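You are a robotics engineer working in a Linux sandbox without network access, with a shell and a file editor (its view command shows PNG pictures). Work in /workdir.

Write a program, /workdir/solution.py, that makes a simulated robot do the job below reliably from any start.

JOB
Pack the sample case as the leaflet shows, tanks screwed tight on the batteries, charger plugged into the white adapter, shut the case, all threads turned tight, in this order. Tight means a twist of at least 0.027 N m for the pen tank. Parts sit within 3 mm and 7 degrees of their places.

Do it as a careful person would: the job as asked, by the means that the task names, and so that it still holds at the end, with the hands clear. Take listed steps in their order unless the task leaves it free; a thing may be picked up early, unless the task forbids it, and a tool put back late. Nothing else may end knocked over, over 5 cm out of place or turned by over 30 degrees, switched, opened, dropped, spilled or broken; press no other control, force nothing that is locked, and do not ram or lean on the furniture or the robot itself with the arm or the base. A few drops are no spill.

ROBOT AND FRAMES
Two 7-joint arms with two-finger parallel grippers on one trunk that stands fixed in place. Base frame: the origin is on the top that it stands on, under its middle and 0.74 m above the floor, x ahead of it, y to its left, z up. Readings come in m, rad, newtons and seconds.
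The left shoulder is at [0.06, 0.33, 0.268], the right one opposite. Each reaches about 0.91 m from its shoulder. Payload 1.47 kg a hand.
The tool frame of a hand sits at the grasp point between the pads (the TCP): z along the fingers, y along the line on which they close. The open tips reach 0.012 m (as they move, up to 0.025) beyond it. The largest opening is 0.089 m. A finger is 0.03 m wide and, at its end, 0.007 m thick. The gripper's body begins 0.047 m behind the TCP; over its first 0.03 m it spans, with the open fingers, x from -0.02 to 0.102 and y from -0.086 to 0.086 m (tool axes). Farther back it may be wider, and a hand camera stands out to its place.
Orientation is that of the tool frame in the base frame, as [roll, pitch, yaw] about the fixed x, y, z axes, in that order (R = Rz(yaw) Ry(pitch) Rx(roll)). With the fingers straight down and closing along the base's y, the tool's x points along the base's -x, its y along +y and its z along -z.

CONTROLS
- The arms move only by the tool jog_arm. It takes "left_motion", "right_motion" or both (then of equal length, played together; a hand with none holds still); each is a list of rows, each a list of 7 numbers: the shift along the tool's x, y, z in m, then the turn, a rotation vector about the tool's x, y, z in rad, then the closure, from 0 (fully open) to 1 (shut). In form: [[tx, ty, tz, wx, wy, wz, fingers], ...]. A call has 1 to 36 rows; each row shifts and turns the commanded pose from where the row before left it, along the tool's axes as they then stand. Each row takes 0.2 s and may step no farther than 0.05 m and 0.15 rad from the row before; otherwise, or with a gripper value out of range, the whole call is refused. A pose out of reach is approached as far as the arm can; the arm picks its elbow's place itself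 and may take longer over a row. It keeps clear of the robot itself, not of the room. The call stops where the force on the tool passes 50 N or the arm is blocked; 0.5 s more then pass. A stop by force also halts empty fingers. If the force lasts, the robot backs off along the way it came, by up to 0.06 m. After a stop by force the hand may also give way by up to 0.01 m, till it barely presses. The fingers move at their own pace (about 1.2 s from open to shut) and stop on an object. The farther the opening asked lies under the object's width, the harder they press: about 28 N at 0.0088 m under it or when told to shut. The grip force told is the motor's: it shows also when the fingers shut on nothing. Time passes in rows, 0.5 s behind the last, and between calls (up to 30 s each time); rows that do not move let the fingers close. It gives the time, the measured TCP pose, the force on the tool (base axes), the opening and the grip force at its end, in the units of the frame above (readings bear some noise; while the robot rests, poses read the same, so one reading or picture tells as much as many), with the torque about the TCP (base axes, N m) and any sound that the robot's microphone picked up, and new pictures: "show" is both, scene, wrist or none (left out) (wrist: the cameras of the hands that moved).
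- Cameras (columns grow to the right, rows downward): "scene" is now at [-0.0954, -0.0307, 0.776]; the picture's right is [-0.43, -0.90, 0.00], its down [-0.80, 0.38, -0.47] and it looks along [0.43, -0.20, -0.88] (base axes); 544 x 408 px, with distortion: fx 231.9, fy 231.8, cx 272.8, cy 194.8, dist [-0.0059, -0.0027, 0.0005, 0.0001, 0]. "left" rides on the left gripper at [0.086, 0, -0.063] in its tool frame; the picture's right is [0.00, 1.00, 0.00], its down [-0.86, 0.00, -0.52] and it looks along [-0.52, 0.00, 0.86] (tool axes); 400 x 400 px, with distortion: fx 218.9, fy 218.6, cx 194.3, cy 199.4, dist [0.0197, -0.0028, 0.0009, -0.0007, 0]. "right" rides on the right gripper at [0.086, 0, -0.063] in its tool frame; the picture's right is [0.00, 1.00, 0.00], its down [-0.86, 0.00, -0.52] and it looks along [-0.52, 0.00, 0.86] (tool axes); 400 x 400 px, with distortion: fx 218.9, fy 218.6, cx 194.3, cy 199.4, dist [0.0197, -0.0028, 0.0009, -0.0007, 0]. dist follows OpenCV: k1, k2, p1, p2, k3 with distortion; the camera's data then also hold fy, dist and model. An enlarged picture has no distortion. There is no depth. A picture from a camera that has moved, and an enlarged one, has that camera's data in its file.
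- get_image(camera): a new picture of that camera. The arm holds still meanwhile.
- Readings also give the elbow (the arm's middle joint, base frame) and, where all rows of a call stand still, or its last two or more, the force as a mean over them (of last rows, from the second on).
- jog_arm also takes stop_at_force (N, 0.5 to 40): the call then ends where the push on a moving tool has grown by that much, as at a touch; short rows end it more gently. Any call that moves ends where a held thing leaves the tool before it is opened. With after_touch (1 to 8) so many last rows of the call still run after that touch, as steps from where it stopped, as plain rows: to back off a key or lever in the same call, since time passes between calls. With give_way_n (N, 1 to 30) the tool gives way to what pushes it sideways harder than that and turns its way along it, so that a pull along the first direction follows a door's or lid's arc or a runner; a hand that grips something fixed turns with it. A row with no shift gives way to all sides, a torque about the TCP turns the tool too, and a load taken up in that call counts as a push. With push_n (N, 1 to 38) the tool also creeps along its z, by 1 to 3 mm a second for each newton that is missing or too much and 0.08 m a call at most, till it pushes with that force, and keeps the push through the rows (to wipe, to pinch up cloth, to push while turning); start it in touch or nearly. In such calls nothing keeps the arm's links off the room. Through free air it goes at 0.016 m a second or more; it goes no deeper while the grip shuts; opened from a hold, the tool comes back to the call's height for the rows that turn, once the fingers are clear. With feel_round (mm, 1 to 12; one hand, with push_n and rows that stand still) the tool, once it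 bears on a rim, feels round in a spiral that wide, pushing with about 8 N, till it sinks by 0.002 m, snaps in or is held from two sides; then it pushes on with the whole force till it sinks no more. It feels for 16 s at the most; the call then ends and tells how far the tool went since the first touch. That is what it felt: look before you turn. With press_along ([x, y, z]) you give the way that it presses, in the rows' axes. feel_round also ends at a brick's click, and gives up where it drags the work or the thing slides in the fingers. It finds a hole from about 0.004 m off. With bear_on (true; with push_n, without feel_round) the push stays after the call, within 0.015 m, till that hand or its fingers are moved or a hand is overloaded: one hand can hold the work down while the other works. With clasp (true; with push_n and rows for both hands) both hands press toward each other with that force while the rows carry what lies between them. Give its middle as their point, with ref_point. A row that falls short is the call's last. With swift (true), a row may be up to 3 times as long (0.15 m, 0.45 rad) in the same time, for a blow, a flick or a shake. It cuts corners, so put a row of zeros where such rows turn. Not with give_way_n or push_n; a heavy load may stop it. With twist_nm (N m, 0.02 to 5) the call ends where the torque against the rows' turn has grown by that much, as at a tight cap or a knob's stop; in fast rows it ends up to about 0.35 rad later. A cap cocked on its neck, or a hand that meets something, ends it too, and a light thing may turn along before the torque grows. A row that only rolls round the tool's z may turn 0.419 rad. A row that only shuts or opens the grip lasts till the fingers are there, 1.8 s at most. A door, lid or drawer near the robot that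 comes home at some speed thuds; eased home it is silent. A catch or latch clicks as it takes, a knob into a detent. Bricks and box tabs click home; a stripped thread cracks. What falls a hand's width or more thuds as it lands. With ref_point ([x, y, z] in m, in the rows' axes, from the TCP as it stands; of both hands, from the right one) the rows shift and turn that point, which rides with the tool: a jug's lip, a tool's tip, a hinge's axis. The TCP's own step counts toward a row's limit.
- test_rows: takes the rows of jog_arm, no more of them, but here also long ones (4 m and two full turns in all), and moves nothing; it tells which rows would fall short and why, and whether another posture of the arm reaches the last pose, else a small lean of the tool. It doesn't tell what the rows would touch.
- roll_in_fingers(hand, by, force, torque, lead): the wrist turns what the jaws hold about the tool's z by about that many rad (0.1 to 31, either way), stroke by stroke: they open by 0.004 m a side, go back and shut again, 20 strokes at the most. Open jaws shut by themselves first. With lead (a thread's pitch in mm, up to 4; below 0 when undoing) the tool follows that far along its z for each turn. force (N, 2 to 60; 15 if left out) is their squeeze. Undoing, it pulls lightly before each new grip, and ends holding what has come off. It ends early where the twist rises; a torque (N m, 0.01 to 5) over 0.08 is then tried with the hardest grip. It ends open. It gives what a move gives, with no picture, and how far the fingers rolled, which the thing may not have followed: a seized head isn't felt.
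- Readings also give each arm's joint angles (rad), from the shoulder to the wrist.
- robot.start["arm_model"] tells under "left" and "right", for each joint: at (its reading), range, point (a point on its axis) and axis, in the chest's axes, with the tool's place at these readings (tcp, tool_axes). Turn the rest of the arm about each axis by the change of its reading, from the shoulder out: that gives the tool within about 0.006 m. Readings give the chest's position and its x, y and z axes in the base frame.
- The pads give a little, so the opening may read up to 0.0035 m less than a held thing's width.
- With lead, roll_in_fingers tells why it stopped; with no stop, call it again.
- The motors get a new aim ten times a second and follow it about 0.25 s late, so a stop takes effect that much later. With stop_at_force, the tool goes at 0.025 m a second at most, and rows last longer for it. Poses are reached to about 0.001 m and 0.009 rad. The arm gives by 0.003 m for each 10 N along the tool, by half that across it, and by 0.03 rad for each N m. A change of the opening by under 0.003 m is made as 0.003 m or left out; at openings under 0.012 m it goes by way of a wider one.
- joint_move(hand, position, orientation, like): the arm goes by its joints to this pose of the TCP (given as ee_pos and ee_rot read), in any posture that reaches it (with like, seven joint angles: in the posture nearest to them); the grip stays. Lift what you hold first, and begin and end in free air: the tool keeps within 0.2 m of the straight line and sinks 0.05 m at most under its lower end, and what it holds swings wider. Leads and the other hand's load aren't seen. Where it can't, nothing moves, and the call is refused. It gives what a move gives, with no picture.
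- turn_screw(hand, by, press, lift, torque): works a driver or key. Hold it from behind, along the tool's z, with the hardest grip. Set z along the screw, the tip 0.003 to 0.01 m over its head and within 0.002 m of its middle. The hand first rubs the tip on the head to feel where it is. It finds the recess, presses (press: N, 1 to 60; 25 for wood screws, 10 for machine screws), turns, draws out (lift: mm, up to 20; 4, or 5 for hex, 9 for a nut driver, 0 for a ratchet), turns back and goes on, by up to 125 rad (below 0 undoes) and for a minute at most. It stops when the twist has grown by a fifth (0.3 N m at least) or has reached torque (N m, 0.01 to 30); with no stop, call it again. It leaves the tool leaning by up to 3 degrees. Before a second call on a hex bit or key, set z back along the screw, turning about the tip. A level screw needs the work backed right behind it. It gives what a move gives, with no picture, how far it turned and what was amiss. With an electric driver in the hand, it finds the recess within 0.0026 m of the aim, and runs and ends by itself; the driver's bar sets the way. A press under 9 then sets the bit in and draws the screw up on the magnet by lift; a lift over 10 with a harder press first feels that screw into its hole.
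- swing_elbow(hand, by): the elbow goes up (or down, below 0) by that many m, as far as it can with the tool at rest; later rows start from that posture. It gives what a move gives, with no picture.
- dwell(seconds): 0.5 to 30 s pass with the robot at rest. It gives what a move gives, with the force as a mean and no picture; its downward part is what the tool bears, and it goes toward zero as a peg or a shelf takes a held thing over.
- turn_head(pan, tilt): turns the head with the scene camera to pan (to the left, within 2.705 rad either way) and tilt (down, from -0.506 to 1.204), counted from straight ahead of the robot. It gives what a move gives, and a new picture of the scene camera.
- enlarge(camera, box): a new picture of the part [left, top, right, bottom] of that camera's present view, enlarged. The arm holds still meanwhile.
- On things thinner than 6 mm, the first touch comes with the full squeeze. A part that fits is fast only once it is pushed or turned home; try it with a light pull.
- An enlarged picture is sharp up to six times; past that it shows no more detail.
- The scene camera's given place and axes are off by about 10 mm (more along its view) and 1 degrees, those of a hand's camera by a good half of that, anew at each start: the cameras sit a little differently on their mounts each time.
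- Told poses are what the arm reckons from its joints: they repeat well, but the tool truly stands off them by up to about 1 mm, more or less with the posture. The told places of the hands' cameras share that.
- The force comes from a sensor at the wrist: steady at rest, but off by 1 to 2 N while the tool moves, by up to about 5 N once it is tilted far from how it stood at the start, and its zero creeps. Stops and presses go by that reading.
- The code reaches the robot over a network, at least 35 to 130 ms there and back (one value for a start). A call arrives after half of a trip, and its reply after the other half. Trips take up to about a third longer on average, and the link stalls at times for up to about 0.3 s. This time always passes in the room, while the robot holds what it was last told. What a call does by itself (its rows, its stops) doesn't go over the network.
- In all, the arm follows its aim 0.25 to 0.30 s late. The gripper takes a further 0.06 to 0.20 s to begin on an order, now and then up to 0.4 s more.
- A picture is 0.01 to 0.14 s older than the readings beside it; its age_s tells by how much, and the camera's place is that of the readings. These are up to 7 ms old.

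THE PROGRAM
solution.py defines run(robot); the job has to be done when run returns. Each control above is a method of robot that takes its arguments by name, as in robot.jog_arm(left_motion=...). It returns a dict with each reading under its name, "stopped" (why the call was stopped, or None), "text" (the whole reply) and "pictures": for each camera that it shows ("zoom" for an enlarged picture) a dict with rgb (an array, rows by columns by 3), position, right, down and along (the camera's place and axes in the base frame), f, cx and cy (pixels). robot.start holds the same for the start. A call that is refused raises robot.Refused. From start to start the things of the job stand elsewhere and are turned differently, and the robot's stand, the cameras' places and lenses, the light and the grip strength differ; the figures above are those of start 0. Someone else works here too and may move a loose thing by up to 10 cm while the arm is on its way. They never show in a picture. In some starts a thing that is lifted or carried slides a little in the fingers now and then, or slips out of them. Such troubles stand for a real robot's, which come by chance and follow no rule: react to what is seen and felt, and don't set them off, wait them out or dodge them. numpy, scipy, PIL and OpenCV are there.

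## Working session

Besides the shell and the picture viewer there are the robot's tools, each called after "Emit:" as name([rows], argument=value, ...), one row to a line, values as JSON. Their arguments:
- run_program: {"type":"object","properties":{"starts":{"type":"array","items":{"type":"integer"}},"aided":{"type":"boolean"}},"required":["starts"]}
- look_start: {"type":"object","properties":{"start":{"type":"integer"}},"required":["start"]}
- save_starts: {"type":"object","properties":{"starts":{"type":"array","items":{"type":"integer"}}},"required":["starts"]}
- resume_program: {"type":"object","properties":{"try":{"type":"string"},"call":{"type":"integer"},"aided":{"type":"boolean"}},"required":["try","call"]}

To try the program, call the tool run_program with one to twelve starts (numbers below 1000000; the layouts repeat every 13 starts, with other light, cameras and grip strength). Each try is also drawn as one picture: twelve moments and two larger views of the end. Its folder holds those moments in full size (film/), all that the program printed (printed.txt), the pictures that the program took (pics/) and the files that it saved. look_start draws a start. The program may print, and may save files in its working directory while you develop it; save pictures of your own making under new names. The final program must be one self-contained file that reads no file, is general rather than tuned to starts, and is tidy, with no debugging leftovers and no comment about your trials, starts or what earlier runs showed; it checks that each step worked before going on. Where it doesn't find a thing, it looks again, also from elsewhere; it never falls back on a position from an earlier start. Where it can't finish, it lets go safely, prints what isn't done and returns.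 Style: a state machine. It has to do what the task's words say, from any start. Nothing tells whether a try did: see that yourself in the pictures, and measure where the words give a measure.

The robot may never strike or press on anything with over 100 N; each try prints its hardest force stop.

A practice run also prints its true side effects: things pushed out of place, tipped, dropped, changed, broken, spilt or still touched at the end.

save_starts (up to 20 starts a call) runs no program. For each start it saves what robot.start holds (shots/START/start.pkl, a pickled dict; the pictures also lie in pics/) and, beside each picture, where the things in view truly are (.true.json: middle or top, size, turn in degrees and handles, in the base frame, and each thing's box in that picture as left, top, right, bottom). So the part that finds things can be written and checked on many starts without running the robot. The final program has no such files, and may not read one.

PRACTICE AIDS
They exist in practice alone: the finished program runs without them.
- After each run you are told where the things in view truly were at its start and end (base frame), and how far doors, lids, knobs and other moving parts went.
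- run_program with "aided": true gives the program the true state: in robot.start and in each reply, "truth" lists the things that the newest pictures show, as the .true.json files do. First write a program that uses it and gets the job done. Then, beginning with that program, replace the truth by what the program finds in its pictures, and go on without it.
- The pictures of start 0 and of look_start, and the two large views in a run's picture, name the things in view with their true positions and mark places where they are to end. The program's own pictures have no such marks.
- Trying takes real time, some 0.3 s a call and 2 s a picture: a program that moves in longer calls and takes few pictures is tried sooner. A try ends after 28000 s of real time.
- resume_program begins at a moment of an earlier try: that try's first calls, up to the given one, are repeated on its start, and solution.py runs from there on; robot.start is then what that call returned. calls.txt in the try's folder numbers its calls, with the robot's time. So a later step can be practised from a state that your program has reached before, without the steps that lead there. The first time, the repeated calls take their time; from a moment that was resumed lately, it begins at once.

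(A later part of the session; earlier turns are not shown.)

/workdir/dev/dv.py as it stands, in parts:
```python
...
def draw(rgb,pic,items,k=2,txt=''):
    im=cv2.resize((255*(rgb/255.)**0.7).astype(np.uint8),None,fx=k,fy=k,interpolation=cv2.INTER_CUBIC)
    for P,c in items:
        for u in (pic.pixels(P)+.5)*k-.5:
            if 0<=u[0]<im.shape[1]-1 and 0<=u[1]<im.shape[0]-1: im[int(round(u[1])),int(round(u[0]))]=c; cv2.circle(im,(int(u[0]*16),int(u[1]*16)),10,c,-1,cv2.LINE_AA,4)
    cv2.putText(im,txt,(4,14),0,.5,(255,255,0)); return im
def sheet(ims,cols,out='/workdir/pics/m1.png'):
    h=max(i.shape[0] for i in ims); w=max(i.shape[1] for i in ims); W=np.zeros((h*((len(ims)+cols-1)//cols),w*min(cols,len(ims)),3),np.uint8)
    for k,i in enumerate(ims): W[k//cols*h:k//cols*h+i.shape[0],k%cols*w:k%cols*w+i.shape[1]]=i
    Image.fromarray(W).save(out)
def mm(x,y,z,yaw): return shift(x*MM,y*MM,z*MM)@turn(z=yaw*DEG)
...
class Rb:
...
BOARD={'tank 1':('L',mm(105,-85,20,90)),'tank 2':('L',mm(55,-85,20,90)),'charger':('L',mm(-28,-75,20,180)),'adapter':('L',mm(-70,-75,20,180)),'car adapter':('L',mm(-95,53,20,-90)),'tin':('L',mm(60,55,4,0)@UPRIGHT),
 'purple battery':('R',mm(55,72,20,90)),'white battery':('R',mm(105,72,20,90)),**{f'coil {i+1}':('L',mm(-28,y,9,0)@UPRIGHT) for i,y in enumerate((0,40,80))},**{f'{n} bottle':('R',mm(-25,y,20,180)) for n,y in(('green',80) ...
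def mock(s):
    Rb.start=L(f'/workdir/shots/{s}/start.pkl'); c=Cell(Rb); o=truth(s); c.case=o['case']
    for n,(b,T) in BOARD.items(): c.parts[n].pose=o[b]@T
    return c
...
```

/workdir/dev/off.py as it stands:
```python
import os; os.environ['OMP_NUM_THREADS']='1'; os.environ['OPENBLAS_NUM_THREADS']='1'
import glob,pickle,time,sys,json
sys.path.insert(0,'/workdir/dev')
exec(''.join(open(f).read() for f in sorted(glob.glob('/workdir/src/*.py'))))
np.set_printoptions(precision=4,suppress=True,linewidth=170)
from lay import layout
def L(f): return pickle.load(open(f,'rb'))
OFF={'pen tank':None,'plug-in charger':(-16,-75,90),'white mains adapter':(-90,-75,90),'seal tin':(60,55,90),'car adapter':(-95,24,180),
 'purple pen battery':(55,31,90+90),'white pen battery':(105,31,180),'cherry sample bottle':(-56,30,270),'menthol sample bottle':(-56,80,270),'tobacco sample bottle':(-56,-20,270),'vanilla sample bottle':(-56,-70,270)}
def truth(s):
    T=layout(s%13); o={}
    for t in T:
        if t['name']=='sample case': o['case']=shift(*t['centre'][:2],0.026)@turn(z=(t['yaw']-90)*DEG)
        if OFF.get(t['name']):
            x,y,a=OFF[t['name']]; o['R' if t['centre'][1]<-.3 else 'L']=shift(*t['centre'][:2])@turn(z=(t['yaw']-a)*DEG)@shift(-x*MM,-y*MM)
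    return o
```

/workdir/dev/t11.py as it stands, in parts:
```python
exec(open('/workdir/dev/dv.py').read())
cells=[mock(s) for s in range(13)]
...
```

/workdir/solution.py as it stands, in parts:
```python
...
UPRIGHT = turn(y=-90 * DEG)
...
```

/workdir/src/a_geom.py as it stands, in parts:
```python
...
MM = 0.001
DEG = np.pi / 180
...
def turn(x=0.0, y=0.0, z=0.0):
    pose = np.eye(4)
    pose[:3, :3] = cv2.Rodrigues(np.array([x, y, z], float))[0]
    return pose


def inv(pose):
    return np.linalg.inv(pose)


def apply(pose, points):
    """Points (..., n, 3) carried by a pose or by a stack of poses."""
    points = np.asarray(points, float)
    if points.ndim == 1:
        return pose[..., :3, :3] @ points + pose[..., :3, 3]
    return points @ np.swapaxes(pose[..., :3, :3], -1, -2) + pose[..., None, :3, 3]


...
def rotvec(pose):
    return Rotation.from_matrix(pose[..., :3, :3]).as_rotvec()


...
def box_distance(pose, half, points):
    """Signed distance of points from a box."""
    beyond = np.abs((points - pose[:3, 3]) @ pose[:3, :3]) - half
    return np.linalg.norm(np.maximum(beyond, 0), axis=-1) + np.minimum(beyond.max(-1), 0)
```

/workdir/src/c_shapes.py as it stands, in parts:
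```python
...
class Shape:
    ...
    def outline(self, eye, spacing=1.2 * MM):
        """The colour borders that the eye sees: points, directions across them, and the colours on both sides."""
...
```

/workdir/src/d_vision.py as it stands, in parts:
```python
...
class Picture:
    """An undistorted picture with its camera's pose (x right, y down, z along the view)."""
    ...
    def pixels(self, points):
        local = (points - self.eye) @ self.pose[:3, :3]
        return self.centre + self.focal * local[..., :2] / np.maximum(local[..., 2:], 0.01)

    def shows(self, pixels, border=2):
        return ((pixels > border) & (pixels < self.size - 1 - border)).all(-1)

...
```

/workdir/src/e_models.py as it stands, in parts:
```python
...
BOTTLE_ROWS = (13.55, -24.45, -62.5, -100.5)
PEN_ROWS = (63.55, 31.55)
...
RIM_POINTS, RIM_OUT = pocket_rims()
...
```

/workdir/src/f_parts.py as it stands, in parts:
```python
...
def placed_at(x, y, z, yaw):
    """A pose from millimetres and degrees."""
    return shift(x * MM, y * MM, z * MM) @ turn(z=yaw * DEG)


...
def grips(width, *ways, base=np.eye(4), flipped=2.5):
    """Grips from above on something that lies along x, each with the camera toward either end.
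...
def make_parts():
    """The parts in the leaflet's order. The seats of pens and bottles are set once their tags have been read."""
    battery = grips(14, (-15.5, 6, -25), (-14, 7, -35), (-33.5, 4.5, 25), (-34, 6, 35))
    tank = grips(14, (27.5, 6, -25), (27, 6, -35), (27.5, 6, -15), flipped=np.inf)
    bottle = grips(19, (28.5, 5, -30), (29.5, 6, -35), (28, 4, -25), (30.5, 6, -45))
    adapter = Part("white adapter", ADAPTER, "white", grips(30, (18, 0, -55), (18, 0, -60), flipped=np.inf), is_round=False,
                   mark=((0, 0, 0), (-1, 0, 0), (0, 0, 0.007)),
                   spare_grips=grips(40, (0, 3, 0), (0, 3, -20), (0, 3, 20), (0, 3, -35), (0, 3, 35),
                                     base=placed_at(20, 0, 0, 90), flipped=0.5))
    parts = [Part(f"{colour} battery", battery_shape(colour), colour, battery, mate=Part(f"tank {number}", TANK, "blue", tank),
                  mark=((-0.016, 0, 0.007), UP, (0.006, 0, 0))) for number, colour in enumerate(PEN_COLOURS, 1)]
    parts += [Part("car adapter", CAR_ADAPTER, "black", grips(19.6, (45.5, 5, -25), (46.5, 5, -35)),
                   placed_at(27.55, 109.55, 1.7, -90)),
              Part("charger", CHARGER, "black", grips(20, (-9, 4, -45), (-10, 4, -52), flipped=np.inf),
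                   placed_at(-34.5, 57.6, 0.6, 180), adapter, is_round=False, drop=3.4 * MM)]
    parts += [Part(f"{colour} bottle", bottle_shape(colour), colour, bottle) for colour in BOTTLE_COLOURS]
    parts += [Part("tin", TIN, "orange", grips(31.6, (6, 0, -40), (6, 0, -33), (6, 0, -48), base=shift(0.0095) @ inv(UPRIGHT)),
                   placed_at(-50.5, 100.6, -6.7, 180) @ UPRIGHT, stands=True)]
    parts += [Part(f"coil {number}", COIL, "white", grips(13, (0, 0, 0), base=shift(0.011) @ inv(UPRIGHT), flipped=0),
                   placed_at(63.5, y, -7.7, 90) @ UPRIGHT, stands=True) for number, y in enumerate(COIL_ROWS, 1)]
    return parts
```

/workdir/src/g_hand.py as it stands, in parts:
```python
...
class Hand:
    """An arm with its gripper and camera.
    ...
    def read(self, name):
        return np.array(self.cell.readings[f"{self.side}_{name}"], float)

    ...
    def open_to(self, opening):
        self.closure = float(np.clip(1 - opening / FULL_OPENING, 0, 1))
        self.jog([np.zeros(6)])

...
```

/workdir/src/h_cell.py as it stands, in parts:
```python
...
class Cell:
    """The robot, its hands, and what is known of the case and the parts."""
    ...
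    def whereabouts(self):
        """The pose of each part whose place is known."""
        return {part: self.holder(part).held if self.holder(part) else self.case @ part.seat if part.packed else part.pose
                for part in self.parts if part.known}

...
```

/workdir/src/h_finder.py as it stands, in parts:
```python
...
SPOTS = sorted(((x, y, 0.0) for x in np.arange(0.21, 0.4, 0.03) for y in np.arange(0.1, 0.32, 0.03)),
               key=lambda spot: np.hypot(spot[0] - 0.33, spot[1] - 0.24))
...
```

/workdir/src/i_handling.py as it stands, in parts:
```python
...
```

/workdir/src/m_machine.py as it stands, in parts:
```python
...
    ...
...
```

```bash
            found = [self.examine(picture, hidden, part, pose) for picture, hidden in views
                     for pose in self.hunches(picture, hidden, part)]
            self.cell.note("find", part.name, np.array(sorted([f[0] for f in found])[::-1][:5]))
            merit, pose = max(found, key=lambda candidate: candidate[0], default=(0, None))
            if merit > 0.5:
                part.pose, part.known = pose, True

    def open_places(self, picture, hidden, height):
        """Points of a level that the picture shows, away from the lid and the parts that are known."""
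        places = work_grid(3 * MM, height)
        places = places[picture.shows(picture.pixels(places), 8)]
        free = ~hidden(picture.eye, places)
        if self.cell.case_known:
            free &= box_distance(self.cell.case, (0.088, 0.125, 0.03), places) > 5 * MM
            for share in np.linspace(0, 0.8, 20):
                free &= box_distance(*self.cell.lid_box(), places + share * (picture.eye - places)) > 5 * MM
        for part, pose in self.cell.whereabouts().items():
            free &= box_distance(pose @ shift(*part.shape.middle), part.shape.size / 2, places) > 4 * MM
        return places[free]

    def hunches(self, picture, hidden, part, count=4):
        """The poses, well apart, at which the part's colours roughly agree with the picture."""
        stance = (UPRIGHT if part.stands else np.eye(4)) @ shift(*-part.shape.middle)
        places = self.open_places(picture, hidden, RACK_HEIGHT)
        likeness = picture.likeness(part.colour).astype(np.float32)
        blobs = cv2.GaussianBlur(likeness, (0, 0), 4) - cv2.GaussianBlur(likeness, (0, 0), 25)
        places = places[np.argsort(-picture.sample(blobs, picture.pixels(places + 0.007 * UP)[:, None])[:, 0])[:1500]]
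        poses = spread_out(places, [turn(z=yaw * DEG) @ stance for yaw in range(0, 1 if part.stands else 360, 12)])
        score = colour_score(picture, part.shape, apply(inv(stance), 0.3 * UP), 2.5 * MM)
        values, middles = in_batches(score, poses), apply(poses, part.shape.middle)
        for _ in range(count):
            best = values.argmax()
            if values[best] < 0.25:
                return
            yield poses[best]
            values[np.linalg.norm(middles - middles[best], axis=1) < 0.02] = 0

    def examine(self, picture, hidden, part, pose):
        """A hunch made exact, with whichever end ahead suits better: its merit and its pose."""
        to_middle, found = shift(*part.shape.middle), []
        for swing in (0,) if part.stands else (0, np.pi):
            start = nudge(pose @ to_middle, np.r_[0, 0, 0, 0, 0, swing]) @ inv(to_middle)
            start = match(picture, part.shape, start, [2 * MM] * 3 + [5 * DEG] * 3, (4, 4, 0, 0, 0, 0 if part.stands else 3),
                          1.3 * MM, hidden)[0]
            exact, share = fit([(picture, shape_outline(part.shape, hidden))], start,
                               [5 * MM, 5 * MM, 0.7 * MM, 0.01, 0.01, 0.1], 2 * MM, pivot=part.shape.middle)
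            score = colour_score(picture, part.shape, apply(inv(exact), picture.eye), MM)(exact[None])[0]
            found.append((score * share + 0.3 * mark_contrast(picture, part, exact), score * share, exact))
        return max(found, key=lambda candidate: candidate[0])[1:]


def mark_contrast(picture, part, pose):
    """How plainly a part's mark shows, from 0 to 1; where it faces away, nothing speaks for it or against it."""
    if part.mark is None:
        return 0.0
    spot, facing, step = map(np.array, part.mark)
    if angle_between(facing, apply(inv(pose), picture.eye) - spot) > 78 * DEG:
        return 0.25
    mark, *sides = picture.sample(picture.likeness(part.colour), picture.pixels(apply(pose, [spot, spot - step, spot + step]))[None])[0]
    return np.clip(np.mean(sides) - mark, 0, 1)


E
python3 - <<'E'
s=open('/workdir/src/d_vision.py').read()
s=s.replace('''def search(score''','''def in_batches(score, poses):
    return np.concatenate([np.zeros(0)] + [score(poses[k:k + 4000]) for k in range(0, len(poses), 4000)])


def spread_out(places, stances):
    """Each of the stances at each of the places."""
    poses = np.repeat(np.array(stances)[None], len(places), 0)
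    poses[..., :3, 3] += places[:, None]
    return poses.reshape(-1, 4, 4)


def search(score''')
s=s.replace('''    values = np.concatenate([score(poses[k:k + 4000]) for k in range(0, len(poses), 4000)])
    poses = poses[np.argsort(-values)[:keep]]
''','''    poses = poses[np.argsort(-in_batches(score, poses))[:keep]]
''')
open('/workdir/src/d_vision.py','w').write(s)
E
rm src/i_pens.py src/j_lid.py
cat > src/i_handling.py <<'E'
# ---------------------------------------------------------------- picking and placing

LIFT = 0.05
PLAY = 0.004


def effort(hand, part, grip, pose, loaded=True):
    """How awkward it is for a hand to come down on a part at this pose; infinite where it cannot."""
    tool, load = pose @ grip.pose, hand.load(part.shape, inv(grip.pose)) if loaded else NO_LOAD
    found = hand.planner(grip.width + 2 * PLAY, load, NO_OTHER_ARM).postures([raised(tool, LIFT), tool], WORK_MARGIN)
    return found[0][0] if found else np.inf


def choose_grip(hands, part, pose, ways, goals):
    """The cost, hand, grip and pose of the best way to take a part and bring it to each goal in turn.

    Each goal is a list of poses, of which one has to be reached. A standing round part may be taken from any side.
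    """
    best = np.inf, None, None, None
    rolls = np.array([0, 1, -1, 2, -2, 3, -3, 4]) * 45 * DEG if part.stands else [0.0]
    for grip, hand in itertools.product(ways, hands):
        cost = grip.drawback + 0.5 * hands.index(hand)
        for choices in goals:
            if cost + 0.7 < best[0]:
                cost += min(effort(hand, part, grip, goal) for goal in choices)
        for roll in rolls:
            if cost + 1.5 * abs(roll) + 0.7 < best[0]:
                total = cost + 1.5 * abs(roll) + effort(hand, part, grip, pose @ turn(x=roll), loaded=False)
                best = min(best, (total, hand, grip, pose @ turn(x=roll)), key=lambda option: option[0])
    return best


def pick(cell, hand, part, grip):
    cell.park(hand.other, part.centre)
    hand.open_to(min(grip.width + 0.035, FULL_OPENING))
    hand.reach([[raised(part.pose @ grip.pose, LIFT)]])
    cell.measure_resting(hand.look(part.shape.points(part.pose), 0.018), part)
    hand.open_to(grip.width + 2 * PLAY)
    tool = part.pose @ grip.pose
    hand.move(raised(tool, 0.025))
    hand.settle(raised(tool, 0.02), (0, 0, 0.02), 0.6 * MM)
    hand.creep(raised(hand.aim, -0.02), f"the {part.name}")
    hand.grasp(part, part.pose, grip.width)
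    hand.move(raised(hand.aim, LIFT), 0.05)
    hand.entry = hand.aim


def withdraw(hand, gap):
    """Let go and lift the fingers clear."""
    hand.release(gap)
    hand.move(raised(hand.aim, LIFT), 0.05)
    hand.entry = hand.aim


def put_down(cell, hand, goal):
    """Lower the held part at a pose until it rests there."""
    part, tool = hand.part, goal @ inv(hand.hold)
    cell.park(hand.other, goal[:3, 3])
    hand.reach([[raised(tool, LIFT), tool]])
    cell.check_hold(hand)
    tool = goal @ inv(hand.hold)
    hand.creep(raised(tool, 0.008), "the table")
    if not hand.move(raised(tool, -0.004), 0.006, stop_at_force=3):
        raise Trouble(f"the {part.name} found no rest")
    withdraw(hand, PLAY)


def place(cell, hand):
    """Lower the held part into its pocket; where it bears on the rim, try a little to the sides."""
    part = hand.part
    cell.park(hand.other)
    tool = cell.case @ part.seat @ inv(hand.hold)
    hand.reach([[raised(tool, LIFT), tool]])
    depth = FOAM_TOP - part.shape.points(cell.case @ part.seat)[:, 2].min()
    for height in (depth + 0.012, depth + 0.002):
        picture = hand.look(np.vstack([part.shape.points(pose) for pose in (hand.held, cell.case @ part.seat)]), 0.03)
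        cell.measure_case(picture)
        cell.measure_held(hand, picture)
        seat = cell.case @ part.seat
        hand.creep(raised(seat @ inv(hand.hold), height), "the case")
    tool, middle = seat @ inv(hand.hold), apply(hand.hold, part.shape.middle)
    ahead = unit(seat[:3, 2 if part.stands else 0] * (1, 1, 0))
    for forth, aside in ((0, 0), (1, 0), (-1, 0), (0, 1), (0, -1), (2, 0), (-2, 0)):
        hand.settle(shift(*0.8 * MM * (forth * ahead + aside * np.cross(UP, ahead))) @ raised(tool, height), middle)
        hand.move(raised(hand.aim, -height - MM), 0.008, stop_at_force=4)
        short = (apply(hand.tool, middle) - apply(tool, middle))[2]
        cell.note("seat", part.name, (apply(hand.tool, middle) - apply(tool, middle)) @ cell.case[:3, :3] / MM, hand.read("wrist_force"))
        if short < part.drop + 2.5 * MM:
            withdraw(hand, 2.5 * MM)
            part.packed = True
            hand.open_to(hand.opening + 0.035)
            return check_seat(cell, hand.look(part.shape.points(seat), 0.03), part)
    raise Trouble(f"the {part.name} does not go into its pocket")


def check_seat(cell, picture, part):
    """Make sure that a part lies in its pocket; if it does not, it counts as still to be found and packed."""
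    cell.measure_case(picture)
    seat, screen = cell.case @ part.seat, cell.screen(part)

    def hidden(eye, points):
        return screen(eye, points) | (points[:, 2] < seat[2, 3] - part.seat[2, 3] - 1.5 * MM)

    pose, share = fit([(picture, shape_outline(part.shape, hidden))], seat, [2 * MM] * 3 + [0.04] * 3, 2 * MM,
                      pivot=part.shape.middle)
    error = offset(seat @ shift(*part.shape.middle), pose @ shift(*part.shape.middle))
    score = colour_score(picture, part.shape, apply(inv(pose), picture.eye), MM,
                         lambda points: picture.conceals(apply(pose, points), hidden))(pose[None])[0]
    cell.note("seated", part.name, score, share, error[:3] @ cell.case[:3, :3] / MM, error[3:] @ cell.case[:3, :3] / DEG)
    if share < 0.3 or np.linalg.norm(error[:3]) > 4 * MM or angle_between(pose[:3, 0], seat[:3, 0]) > 7 * DEG:
        part.packed = part.known = False
        raise Trouble(f"the {part.name} does not lie in its pocket")


E
cat > src/j_pens.py <<'E'
# ---------------------------------------------------------------- screwing a tank on a battery

# Where the hands meet: the pose of the thread, with the pen's axis rising toward the left hand.
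MEETINGS = [shift(x, y, 0.1) @ turn(z=90 * DEG) @ turn(y=-35 * DEG) for x, y in ((0.34, 0.0), (0.37, 0.0), (0.38, -0.1))]
MOUTHPIECE = 0.009
# The left hand on a tank's mouthpiece, its z along the tank and its camera to one side.
END_GRIP = shift(0.0487 + finger_tip(MOUTHPIECE)) @ frame((0, 0, 0), (0, 1, 0), (-1, 0, 0))
CAMERA_SWEEP = np.array([(0.093 * np.cos(angle), 0.093 * np.sin(angle), -0.075, 0.021) for angle in SIDES[::3]])
FIRST_TURN = 3.0
THREAD_PITCH_MM = 0.5
TIGHT_NM = 0.05


def aligned(pose, like):
    """The pose of a round part, rolled about its axis to agree with another."""
    return frame(pose[:3, 3], pose[:3, 0], like[:3, 2])


class PenShop:
    """The right hand holds a battery, the left hand screws a tank on it."""

    def __init__(self, cell):
        self.cell, self.left, self.right = cell, cell.hands["left"], cell.hands["right"]

    def meet(self):
        """The right hand presents its part, and the left hand lines up behind it with room to turn."""
        left, right = self.left, self.right
        self.cell.park(left)
        for meeting in MEETINGS:
            try:
                right.reach([[aligned(meeting, meeting) @ inv(right.hold)]])
            except Trouble:
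                continue
            self.cell.check_hold(right)
            goal = right.held @ END_GRIP
            poses = [goal @ shift(z=-0.03), goal, goal @ turn(z=FIRST_TURN / 2), goal @ turn(z=FIRST_TURN)]
            found = left.planner(load=CAMERA_SWEEP).postures(poses, 4 * MM)
            if found:
                return left.travel(poses[0], found[0][1])
        raise Trouble("the hands find no place to meet")

    def sight(self, picture, holder):
        """The pose of a part in the other hand, whose place the two arms do not reckon quite alike."""
        part = holder.part
        pose, share = fit([(picture, shape_outline(part.shape, self.cell.screen(part)))], holder.held, [MM] * 3 + [0.015] * 3,
                          3.5 * MM, pivot=part.shape.middle)
        self.cell.note("sight", part.name, share, offset(holder.held, pose) * [1e3, 1e3, 1e3, 57, 57, 57])
        if share < 0.4:
            raise Trouble(f"the {part.name} is not made out from the other hand")
        return aligned(pose, holder.held)

    def reach_mouthpiece(self):
        """Bring the left fingers round the mouthpiece of what the right hand holds; gives that thing's pose."""
        left, right = self.left, self.right
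        left.open_to(0.04)
        self.meet()
        left.creep(right.held @ END_GRIP @ shift(z=-0.005), "the mouthpiece")
        pose = self.sight(left.look(TANK.points(right.held), 0.012), right)
        left.open_to(MOUTHPIECE + 2 * PLAY)
        left.settle(pose @ END_GRIP, apply(inv(END_GRIP), (0.05, 0, 0)))
        return pose

    def hand_over(self):
        left, right = self.left, self.right
        pose = self.reach_mouthpiece()
        left.grasp(right.part, pose, MOUTHPIECE)
        right.release(0.008)
        right.move(right.aim @ shift(z=-0.04))
        left.entry, right.entry = left.aim, right.aim
        left.hold = aligned(left.hold, inv(END_GRIP))
        self.cell.check_hold(left)

    def joined_pose(self):
        """Where the left hand has to bring the tank. Each camera is trusted across its line of sight."""
        left, right = self.left, self.right
        axis, weights, sums = right.held[:3, 0], np.zeros((6, 6)), np.zeros(6)
        span = np.vstack([apply(right.held, [(-0.045, 0, 0)]), TANK.points(left.held)])
        for hand in (left, right):
            picture = hand.look(span, 0.008)
            self.cell.measure_held(hand, picture)
            seen = {hand: hand.held, hand.other: self.sight(picture, hand.other)}
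            tank, battery = seen[left], seen[right]
            sideways = unit(np.cross(axis, tank[:3, 3] - picture.eye))
            weight = np.eye(6)
            weight[:3, :3] += 30 * np.outer(sideways, sideways)
            weight[3:, 3:] += 30 * np.outer(np.cross(axis, sideways), np.cross(axis, sideways))
            change = np.r_[battery[:3, 3] - tank[:3, 3], np.cross(tank[:3, 0], battery[:3, 0])]
            weights, sums = weights + weight, sums + weight @ change
        misfit = np.linalg.solve(weights, sums)
        self.cell.note("misfit", misfit[:3] @ right.held[:3, :3] / MM, misfit[3:] @ right.held[:3, :3] / DEG)
        return nudge(left.held, misfit)

    def start_thread(self):
        """Set the tank on the battery and turn it until it holds there by itself."""
        left, right = self.left, self.right
        self.meet()
        self.cell.check_hold(left)
        joined = aligned(right.held, left.held)
        for gap in (0.009, 0.007):
            left.creep(joined @ shift(gap) @ inv(left.hold), "the battery")
            joined = self.joined_pose()
        left.settle(joined @ shift(0.006) @ inv(left.hold), left.hold[:3, 3])
        touched = left.move(shift(*-0.007 * joined[:3, 0]) @ left.aim, 0.006, stop_at_force=3)
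        gap = apply(inv(joined), left.held[:3, 3])[0]
        self.cell.note("touch", touched, apply(inv(joined), left.held[:3, 3]) / MM, left.read("wrist_force"))
        if not touched or gap > 3.2 * MM:
            raise Trouble("the tank's stud does not go into the battery")
        tank = left.aim @ left.hold
        left.follow([tank @ turn(x=-angle) @ inv(left.hold) for angle in np.linspace(0, FIRST_TURN, 22)[1:]], push_n=4)
        resting = left.aim
        self.cell.note("turned", apply(inv(joined), left.held[:3, 3]) / MM, left.read("wrist_force"), left.read("ft_torque"))
        if not left.move(shift(*0.005 * joined[:3, 0]) @ resting, 0.004, stop_at_force=7):
            raise Trouble("the tank's thread did not take")
        self.cell.note("pulled", apply(inv(joined), left.held[:3, 3]) / MM, left.read("wrist_force"))
        left.move(shift(*0.001 * joined[:3, 0]) @ resting, 0.01)
        pose = left.held
        left.release(PLAY)
        right.part.join_mate()
        right.part.loose = True
        left.move(aligned(pose, left.tool @ inv(END_GRIP)) @ END_GRIP, 0.02)

    def tighten(self):
        left, pen = self.left, self.right.part
        if np.linalg.norm(left.tool[:3, 3] - (self.right.held @ END_GRIP)[:3, 3]) > 0.008:
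            self.reach_mouthpiece()
        for _ in range(5):
            stopped = left.act("roll_in_fingers", hand="left", by=15.0, force=15, torque=TIGHT_NM, lead=THREAD_PITCH_MM)
            self.cell.note("rolled", self.cell.readings["fingers rolled"], left.opening)
            if stopped and float(self.cell.readings["fingers rolled"]) < 0.3:
                pen.loose = False
                break
        left.open_to(0.025)
        left.move(left.aim @ shift(z=-0.035))
        left.entry = left.aim
        if pen.loose:
            raise Trouble(f"the tank does not get tight on the {pen.name}")


# ---------------------------------------------------------------- plugging the charger in

SOCKET_UP = shift(z=0.04) @ inv(UPRIGHT)
PLUG_LENGTH = 0.0099


def plug_in(cell, hand):
    """Push the held charger down into the adapter, which stands on the table with its socket up."""
    charger, adapter = hand.part, hand.part.mate
    cell.park(hand.other, adapter.centre)
    tool = adapter.pose @ inv(hand.hold)
    hand.reach([[raised(tool, 0.035), tool]])
    for height in (0.02, 0.013):
        picture = hand.look(np.vstack([CHARGER.points(hand.held), ADAPTER.points(adapter.pose)]), 0.012)
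        cell.measure_held(hand, picture)
        cell.measure_resting(picture, adapter)
        hand.creep(raised(adapter.pose @ inv(hand.hold), height), "the adapter")
    socket = adapter.pose
    for aside, forth in ((0, 0), (0, 1), (0, -1), (1, 0), (-1, 0), (0, 2), (0, -2)):
        tool = socket @ shift(0, 0.7 * MM * aside, 0.7 * MM * forth) @ inv(hand.hold)
        hand.settle(raised(tool, height), apply(hand.hold, (PLUG_LENGTH, 0, 0)), 0.25 * MM)
        hand.move(raised(hand.aim, 0.004 - height), 0.005, stop_at_force=5)
        cell.note("entered", apply(inv(socket), hand.held[:3, 3]) / MM, hand.read("wrist_force"))
        if hand.held[2, 3] - socket[2, 3] < PLUG_LENGTH - 1.7 * MM:
            break
    else:
        raise Trouble("the plug does not find the socket")
    cell.sounds.clear()
    for force in (16, 24):
        hand.move(raised(hand.aim, -0.016), 0.008, stop_at_force=force)
        cell.note("pushed", apply(inv(socket), hand.held[:3, 3]) / MM, hand.read("wrist_force"), cell.sounds)
        if cell.sounds or hand.held[2, 3] - socket[2, 3] < MM:
            charger.join_mate()
            hand.move(raised(hand.aim, LIFT + 0.004), 0.04)
            hand.entry = hand.aim
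            return
    raise Trouble("the plug does not go home")


# ---------------------------------------------------------------- shutting the lid

PUSH_POINT = 0.158


def lid_pusher(cell, angle, lean, gap=0.0):
    """The pose in which a rounded corner of the shut fingers lies on the lid's top, or their edge on its rim."""
    into = max(angle + lean - 90 * DEG, 0)
    standoff = LID_THICKNESS + gap + (0.004 + (LID_LENGTH - PUSH_POINT) * np.sin(into)) / np.cos(into)
    corner = apply(cell.lid(angle), (PUSH_POINT, 0, standoff))
    return shift(*corner) @ pointing_down(heading(cell.case[:3, 0]), lean) @ shift(-0.012, 0, 0.004 - finger_tip(0))


def shut_lid(cell, hand):
    """Reach behind the lid, ease it down along its arc and press it home; the catch is heard and the height is felt."""
    hand.open_to(0)
    planner = Planner(hand.arm, hand.read("joint angles"), 0.0, NO_LOAD, ROOM, hand.other.balls())
    for lean in np.array([20, 30, 10, 40]) * DEG:
        behind = lid_pusher(cell, LID_OPEN, lean, 0.018)
        arc = [lid_pusher(cell, angle * DEG, lean) for angle in (*range(98, 20, -3), *range(20, 1, -1))]
        found = planner.postures([raised(behind, LIFT), behind, *arc[::4]], WORK_MARGIN)
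        if found:
            break
    else:
        raise Trouble("the hand does not get behind the lid")
    hand.travel(raised(behind, LIFT), found[0][1])
    hand.creep(behind, "the back of the lid")
    cell.sounds.clear()
    shut = lid_pusher(cell, 0, lean)
    if not hand.follow(arc, stop_at_force=10):
        hand.move(raised(shut, -0.006), 0.008, stop_at_force=10)
    gap = hand.tool[2, 3] - shut[2, 3]
    cell.note("lid", gap / MM, cell.sounds, hand.read("wrist_force"))
    hand.move(raised(hand.aim, LIFT))
    hand.entry = hand.aim
    if abs(gap) > 2.5 * MM or not cell.sounds:
        raise Trouble("the lid did not shut")


E
cat > src/m_machine.py <<'E'
# ---------------------------------------------------------------- the state machine

class State(Enum):
    SET_UP = auto()
    SURVEY = auto()
    PLAN = auto()
    SEARCH = auto()
    PICK = auto()
    HAND_OVER = auto()
    START_THREAD = auto()
    TIGHTEN = auto()
    STAND_UP = auto()
    PLUG_IN = auto()
    PLACE = auto()
    INSPECT = auto()
    SHUT = auto()
    RECOVER = auto()
    FINISH = auto()
    END = auto()


class Packer:
    """Each state is the method of its name and gives the next state. PLAN reads the next step from what is known."""

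    def __init__(self, robot):
        self.cell = Cell(robot)
        self.finder, self.pens = Finder(self.cell), PenShop(self.cell)
        self.left, self.right = self.cell.hands["left"], self.cell.hands["right"]
        self.calibrated, self.surveyed, self.is_shut = set(), False, False
        self.item = self.part = self.stand = None
        self.troubles = Counter()

    def run(self):
        state = State.SET_UP
        while state is not State.END:
            try:
                state = getattr(self, state.name.lower())()
            except Trouble as trouble:
                print(f"{state.name}: {trouble}")
                self.troubles[self.item] += 1
                state = State.RECOVER if self.troubles[self.item] <= 4 else State.FINISH

    def set_up(self):
        for hand in (self.right, self.left):
            if hand not in self.calibrated:
                self.cell.park(hand)
                hand.calibrate()
                self.calibrated.add(hand)
        return State.SURVEY

    def survey(self):
        self.finder.find_parts([self.finder.visit(*view) for view in VIEWS[:3]])
        self.surveyed = True
        return State.PLAN

    def plan(self):
        cell = self.cell
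        if not self.surveyed:
            return State.SET_UP
        self.item = item = next((item for item in cell.items if not item.packed), None)
        if not cell.case_known or self.finder.missing():
            return State.SEARCH
        if item is None:
            return State.INSPECT
        mate = item.mate
        mate_waits = mate and not (self.left.part is mate if mate.is_round else self.stands_ready(mate))
        self.part = part = mate if mate_waits else item
        if not cell.holder(part):
            return State.PICK
        if mate_waits:
            return State.HAND_OVER if mate.is_round else State.STAND_UP
        if mate:
            return State.START_THREAD if mate.is_round else State.PLUG_IN
        return State.TIGHTEN if item.loose else State.PLACE

    def stands_ready(self, adapter):
        return not self.cell.holder(adapter) and adapter.pose[2, 0] < -0.95

    def search(self):
        cell, finder = self.cell, self.finder
        hints = [pose[:2, 3] for pose in [None if cell.case_known else cell.case] + [part.pose for part in finder.missing()]
                 if pose is not None]
        for view in sorted(VIEWS, key=lambda view: np.linalg.norm(hints[0] - view[1:3])) if hints else VIEWS[::-1]:
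            finder.find_parts([finder.visit(*view)])
            if cell.case_known and not finder.missing():
                return State.PLAN
        raise Trouble("not found: " + ", ".join(["the case"] * (not cell.case_known) + [part.name for part in finder.missing()]))

    def standing_places(self):
        return [shift(*spot) @ turn(z=yaw * DEG) @ SOCKET_UP for spot in self.finder.clear_spots(self.part)[:2] for yaw in (-40, 0)]

    def errand(self):
        """Which hands may take the present part, the likelier first, and where they then have to bring it."""
        item, part = self.item, self.part
        hands = [self.left, self.right] if part.centre[1] > -0.25 else [self.right, self.left]
        seat = [self.cell.case @ item.seat]
        if item.loose or item.mate and item.is_round:
            return [self.right], [MEETINGS[:1]] + [seat] * (part is item)
        if part is not item:
            return hands, [self.standing_places()[:1]]
        return hands, [[item.mate.pose], seat] if item.mate else [seat]

    def pick(self):
        cell, part = self.cell, self.part
        hands, goals = self.errand()
        cost, hand, grip, pose = choose_grip(hands, part, part.pose, part.grips, goals)
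        if hand is None:
            return self.move_aside(hands, goals)
        cell.note("pick", part.name, hand.side, part.grips.index(grip), cost)
        part.pose = pose
        pick(cell, hand, part, grip)
        return State.PLAN

    def move_aside(self, hands, goals):
        """Put a part that cannot be taken with a fitting grip down at a clear spot, where it can."""
        cell, part = self.cell, self.part
        height = -part.shape.low[2]
        for spot, yaw in itertools.product(self.finder.clear_spots(part)[:2], range(-180, 180, 45)):
            goal = shift(*spot) @ turn(z=yaw * DEG) @ shift(-part.shape.middle[0], 0, height)
            if choose_grip(hands, part, goal, part.grips[:1], goals)[0] < 4:
                _, hand, grip, part_pose = choose_grip([self.left, self.right], part, part.pose, part.spare_grips, [[goal]])
                if hand:
                    cell.note("aside", part.name, hand.side, part.spare_grips.index(grip), spot, yaw)
                    pick(cell, hand, part, grip)
                    put_down(cell, hand, goal)
                    return State.PLAN
        raise Trouble(f"no grip suits the {part.name}")

    def hand_over(self):
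        self.pens.hand_over()
        return State.PLAN

    def start_thread(self):
        self.pens.start_thread()
        return State.PLAN

    def tighten(self):
        self.pens.tighten()
        return State.PLAN

    def stand_up(self):
        put_down(self.cell, self.cell.holder(self.part), self.standing_places()[0])
        return State.PLAN

    def plug_in(self):
        plug_in(self.cell, self.cell.holder(self.part))
        return State.PLAN

    def place(self):
        place(self.cell, self.cell.holder(self.part))
        return State.PLAN

    def inspect(self):
        cell, hand = self.cell, self.right
        cell.park(self.left)
        hand.open_to(FULL_OPENING)
        hand.reach([hand.viewing(cell.case[:3, 3], 0.2, heading(cell.case[:3, 0]), slant * DEG)] for slant in (15, 25, 35))
        picture = hand.overview()
        for item in cell.items:
            check_seat(cell, picture, item)
        return State.SHUT

    def shut(self):
        shut_lid(self.cell, self.right)
        self.is_shut = True
        return State.FINISH

    def recover(self):
        """See what the hands still hold, and back them out of what they were doing."""
        for hand in (self.left, self.right):
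            if hand.part:
                hand.open_to(0)
            if hand.entry is not None and np.linalg.norm(offset(hand.aim, hand.entry)) > 2 * MM:
                hand.move(hand.entry, 0.04)
        return State.PLAN

    def finish(self):
        for hand in (self.left, self.right):
            try:
                self.cell.park(hand)
            except Trouble as trouble:
                print(f"FINISH: {trouble}")
        undone = [f"the {item.name} is not packed" for item in self.cell.items if not item.packed]
        undone += [] if self.is_shut else ["the case is not shut"]
        print("Not done: " + "; ".join(undone) if undone else "The case is packed and shut.")
        return State.END


def run(robot):
    Packer(robot).run()
E
python3 - <<'E'
s=open('/workdir/src/a_geom.py').read()
s=s.replace("from dataclasses import dataclass, field\n","from collections import Counter\nfrom dataclasses import dataclass, field\nfrom enum import Enum, auto\n")
open('/workdir/src/a_geom.py','w').write(s)
s=open('/workdir/src/f_parts.py').read()
s=s.replace("    pose: np.ndarray = None\n    known","    drop: float = 0.0\n    pose: np.ndarray = None\n    known")
s=s.replace("180), adapter, is_round=False)]","180), adapter, is_round=False, drop=3.4 * MM)]")
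open('/workdir/src/f_parts.py','w').write(s)
s=open('/workdir/src/g_hand.py').read()
s=s.replace('''        if self.has_lost_part():
            raise Trouble(f"the {self.part.name} slipped out of the {self.side} hand")
''','''        if self.part and self.opening < 0.4 * self.held_width:
            part, pose, self.part = self.part, self.held, None
            part.pose, part.known = pose, False
            raise Trouble(f"the {part.name} slipped out of the {self.side} hand")
''').replace('''    def has_lost_part(self):
        return self.part is not None and self.opening < 0.4 * self.held_width

''','')
open('/workdir/src/g_hand.py','w').write(s)
E
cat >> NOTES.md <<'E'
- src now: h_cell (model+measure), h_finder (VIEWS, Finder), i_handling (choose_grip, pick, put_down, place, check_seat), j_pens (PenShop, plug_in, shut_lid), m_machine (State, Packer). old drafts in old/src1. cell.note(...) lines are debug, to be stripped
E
```

```text
(no output)
```

```bash
cd /workdir; python3 - <<'E'
s=open('/workdir/src/h_finder.py').read()
s=s.replace("stance = (UPRIGHT if part.stands else np.eye(4))","stance = (turn(z=np.pi) @ UPRIGHT if part.stands else np.eye(4))")
open('/workdir/src/h_finder.py','w').write(s)
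s=open('/workdir/src/m_machine.py').read()
s=s.replace('''            if hand.part:
                hand.open_to(0)
''','''            hand.aim = hand.tool
            if hand.part:
                hand.open_to(0)
''')
open('/workdir/src/m_machine.py','w').write(s)
s=open('/workdir/dev/dv.py').read()
a=s.index('def mock(s)')
s=s[:a]+'''BOARD['white adapter']=BOARD.pop('adapter'); BOARD['tin']=('L',mm(60,55,4,180)@UPRIGHT)
Cell.note=lambda self,*a: print('   ',*a)
def seats(c):
    for p in c.items:
        k=p.name.split()[0]
        if 'bottle' in p.name: p.seat=placed_at(-8.5,BOTTLE_ROWS[BOTTLE_COLOURS.index(k)],-.2,180)
        if 'battery' in p.name: p.seat=placed_at(PEN_ROWS[PEN_COLOURS.index(k)],-31,-.75,90)
def mock(s):
    Rb.start=L(f'/workdir/shots/{s}/start.pkl'); m=Packer(Rb); c=m.cell; o=truth(s); c.case=o['case']; c.case_known=True; seats(c)
    for p in c.parts: b,T=BOARD[p.name]; p.pose=o[b]@T; p.known=True
    m.finder.clear={sp:box_distance(o['L'],(.125,.11,1),np.array(sp))>.04 for sp in SPOTS}
    return m
'''
open('/workdir/dev/dv.py','w').write(s)
E
cat > dev/ov.py <<'E'
exec(open('/workdir/dev/dv.py').read())
PARTS={p.name:p for it in make_parts() for p in (it,it.mate) if p}
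def view(run,n):
    d=L(glob.glob(f'/workdir/runs/{run}*/v{n:03d}.pkl')[0]); return d,Picture(d['shot'],d['pose'],d.get('grey',0.0))
def shape_of(d,name):
    sh=PARTS[name].shape
    return sh+PARTS[name].mate.shape if PARTS[name].mate and d['parts'][name][2] else sh
def overlay(run,n,k=1.25):
    d,p=view(run,n); items=[]
    for name,(T,packed,joined) in d['parts'].items():
        if T is not None and p.shows(p.pixels(apply(T,PARTS[name].shape.middle)),-100):
            items.append((apply(T,shape_of(d,name).outline(apply(inv(T),p.eye),2*MM)[0]),(255,0,0)))
    if d['case'] is not None: items.append((apply(d['case'],RIM_POINTS),(0,255,0)))
    return draw(d['shot']['rgb'],p,items,k*400/len(d['shot']['rgb'])*(2 if len(d['shot']['rgb'])>500 and k>1.25 else 1),f'{n} {d["by"]}')
if __name__=='__main__' and sys.argv[0].endswith('ov.py'):
    run=sys.argv[1]; K=float(os.environ.get('K',1)); sheet([overlay(run,int(n),K) for n in sys.argv[2:]],int(os.environ.get('C',4)))
E
cat > dev/probe.py <<'E'
import pickle as _pk, sys as _sys, time as _tm
np.set_printoptions(precision=2,suppress=True,linewidth=170)
_log=dict(n=0,calls=0,t0=_tm.time(),truth=None,t=0,pend=None); _f=open('log.txt','w')
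def _say(*a): print(*[round(float(x),2) if isinstance(x,(float,np.floating)) else x for x in a],file=_f,flush=True)
Cell.note=lambda self,*a: _say('    v%d'%_log['n'],*a)
_call=Cell.call
def _flush(c):
    if _log['pend']:
        d=_log['pend']; _log['pend']=None; W=c.whereabouts()
        d.update(case=c.case,parts={p.name:(W.get(p),p.packed,p in c.items and p.mate is None) for p in c.parts}); _pk.dump(d,open('v%03d.pkl'%d['n'],'wb'))
def _c(self,control,**k):
    if control!='enlarge' or _log['pend']: _flush(self)
    r=_call(self,control,**k); _log['calls']+=1; _log['t']=r.get('t',0); _log['cell']=self
    if r.get('truth'): _log['truth']=r['truth']
    if r.get('stopped') and 'asked' not in r['stopped']: _say('    [%d] stop %s: %s'%(_log['calls'],control,r['stopped'][:250]))
    if 'heard' in r: _say('    [%d] heard %s'%(_log['calls'],r['heard']))
    return r
Cell.call=_c
_dev=Hand.develop
def _d(self,shot):
    p=_dev(self,shot); c=self.cell; _flush(c); _log['n']+=1
    _log['pend']=dict(n=_log['n'],shot=shot,pose=p.pose,grey=0.0 if self.grey is None else self.grey,side=self.side,tool=self.tool,opening=self.opening,truth=_log['truth'],by=_sys._getframe(2).f_code.co_name,
      hands={s:(h.tool,h.opening,h.part and h.part.name,h.hold) for s,h in c.hands.items()},call=_log['calls'])
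    return p
Hand.develop=_d
def _wrap(name):
    f=getattr(Packer,name)
    def g(self):
        _say('%s %s [call %d, t %.0f, real %.0f]'%(name.upper(),self.part.name if self.part else '',_log['calls'],_log['t'],_tm.time()-_log['t0']))
        try: return f(self)
        except Trouble as e: _say('  TROUBLE',e,'[call %d]'%_log['calls']); raise
        finally: _flush(self.cell)
    setattr(Packer,name,g)
for _s in State:
    if _s.name not in('PLAN','END'): _wrap(_s.name.lower())
_fin=Packer.finish
def _finish(self):
    if _log['truth'] and self.cell.case is not None:
        for t in _log['truth']:
            d=apply(inv(self.cell.case),t['centre'])*1000
            if abs(d[0])<90 and abs(d[1])<125: _say('   ',t['name'],d,t.get('yaw'),t.get('tilt'))
    return _fin(self)
Packer.finish=_finish
E
cat > dev/t12.py <<'E'
exec(open('/workdir/dev/dv.py').read())
for s in map(int,sys.argv[1:]):
    m=mock(s); c=m.cell; o=''; t0=time.time()
    for it in c.items:
        m.item=it
        for part in ([it.mate] if it.mate else [])+[it]:
            m.part=part; hands,goals=m.errand(); cost,h,g,T=choose_grip(hands,part,part.pose,part.grips,goals)
            o+=' %s:'%part.name[:3]+('%s%d/%.1f'%(h.side[0],part.grips.index(g),cost)+('r%.0f'%(np.linalg.norm(rotvec(T@inv(part.pose)))/DEG) if part.stands else '') if h else '----')
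            if part.name=='white adapter': part.pose=goals[0][0]
    print(s,o,'%.0fs'%(time.time()-t0),flush=True)
E
python3 dev/t12.py 0 1 2 3 4 5 6 > /tmp/o1 & python3 dev/t12.py 7 8 9 10 11 12 > /tmp/o2; wait; cat /tmp/o1 /tmp/o2
```

```text
0  tan:---- whi:r0/2.4 tan:---- pur:r0/3.0 car:r0/3.1 whi:---- cha:---- red:r0/2.8 yel:r0/2.7 gre:r0/3.1 bro:r0/2.8 tin:l0/1.9r0 coi:l1/0.7r0 coi:l1/0.9r0 coi:r0/1.5r0 1s
1  tan:---- whi:r2/2.5 tan:---- pur:r0/2.9 car:r0/2.7 whi:---- cha:---- red:r0/2.5 yel:r0/2.4 gre:r0/3.0 bro:r0/2.5 tin:l0/2.2r0 coi:r0/1.6r0 coi:r1/1.7r0 coi:r1/1.7r0 2s
2  tan:---- whi:r2/3.5 tan:---- pur:r2/3.6 car:r0/2.8 whi:---- cha:---- red:r0/2.8 yel:r0/2.9 gre:r0/2.9 bro:r0/3.2 tin:l0/2.2r0 coi:l1/1.4r0 coi:r0/1.5r0 coi:r0/1.5r0 2s
3  tan:---- whi:r2/2.2 tan:---- pur:r2/2.4 car:r0/2.7 whi:---- cha:---- red:r0/2.8 yel:r0/2.9 gre:r0/2.7 bro:r0/2.7 tin:l0/2.0r0 coi:l1/0.7r0 coi:l1/1.0r0 coi:r0/1.5r0 1s
4  tan:---- whi:r0/2.3 tan:---- pur:r0/2.6 car:r0/2.6 whi:---- cha:---- red:r0/2.9 yel:r0/2.9 gre:r0/3.1 bro:r0/2.8 tin:l0/2.2r0 coi:l1/1.1r0 coi:r0/1.6r0 coi:r0/1.7r0 2s
5  tan:---- whi:r2/2.2 tan:---- pur:r2/2.6 car:r0/2.4 whi:---- cha:---- red:r0/2.7 yel:r0/2.5 gre:r0/2.6 bro:r0/2.6 tin:l0/2.0r0 coi:l1/0.8r0 coi:l1/1.1r0 coi:r1/1.7r0 1s
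6  tan:---- whi:r0/2.6 tan:---- pur:r0/2.6 car:r0/2.8 whi:---- cha:---- red:r0/2.5 yel:r0/2.4 gre:r0/3.5 bro:r0/2.5 tin:l0/2.1r0 coi:l1/1.0r0 coi:r1/1.6r0 coi:r1/1.7r0 1s
7  tan:---- whi:r2/2.4 tan:---- pur:r0/2.9 car:r0/2.9 whi:---- cha:---- red:r0/2.9 yel:r0/2.7 gre:r0/2.9 bro:r0/2.5 tin:l0/2.2r0 coi:r0/1.5r0 coi:r0/1.5r0 coi:r0/1.5r0 2s
8  tan:---- whi:r2/2.4 tan:---- pur:r2/2.6 car:l0/1.7 whi:---- cha:---- red:r0/2.7 yel:r0/2.4 gre:r0/2.6 bro:r0/2.5 tin:l0/2.0r0 coi:l1/0.7r0 coi:l1/0.7r0 coi:l1/0.9r0 1s
9  tan:---- whi:r2/2.7 tan:---- pur:r0/3.0 car:r0/2.5 whi:---- cha:---- red:r0/2.6 yel:r0/2.6 gre:r0/2.8 bro:r0/2.4 tin:l0/2.2r0 coi:r0/1.5r0 coi:r1/1.5r0 coi:r1/1.4r0 2s
10  tan:---- whi:r2/2.7 tan:---- pur:r0/3.2 car:r0/2.4 whi:---- cha:---- red:r0/2.6 yel:r0/2.6 gre:r0/2.9 bro:r0/2.6 tin:l0/2.0r0 coi:l1/0.9r0 coi:l0/1.4r0 coi:r0/1.4r0 1s
11  tan:---- whi:r2/2.5 tan:---- pur:r2/3.0 car:---- whi:---- cha:---- red:r0/2.7 yel:r0/2.4 gre:r0/2.6 bro:r0/2.3 tin:l0/2.0r0 coi:l0/1.3r0 coi:r0/1.6r0 coi:r1/1.7r0 2s
12  tan:---- whi:r0/2.8 tan:---- pur:r0/3.2 car:r0/2.7 whi:---- cha:---- red:r0/3.0 yel:r0/2.5 gre:r1/3.9 bro:r0/2.6 tin:l0/2.2r0 coi:l1/1.1r0 coi:r0/1.5r0 coi:r1/1.5r0 2s
```

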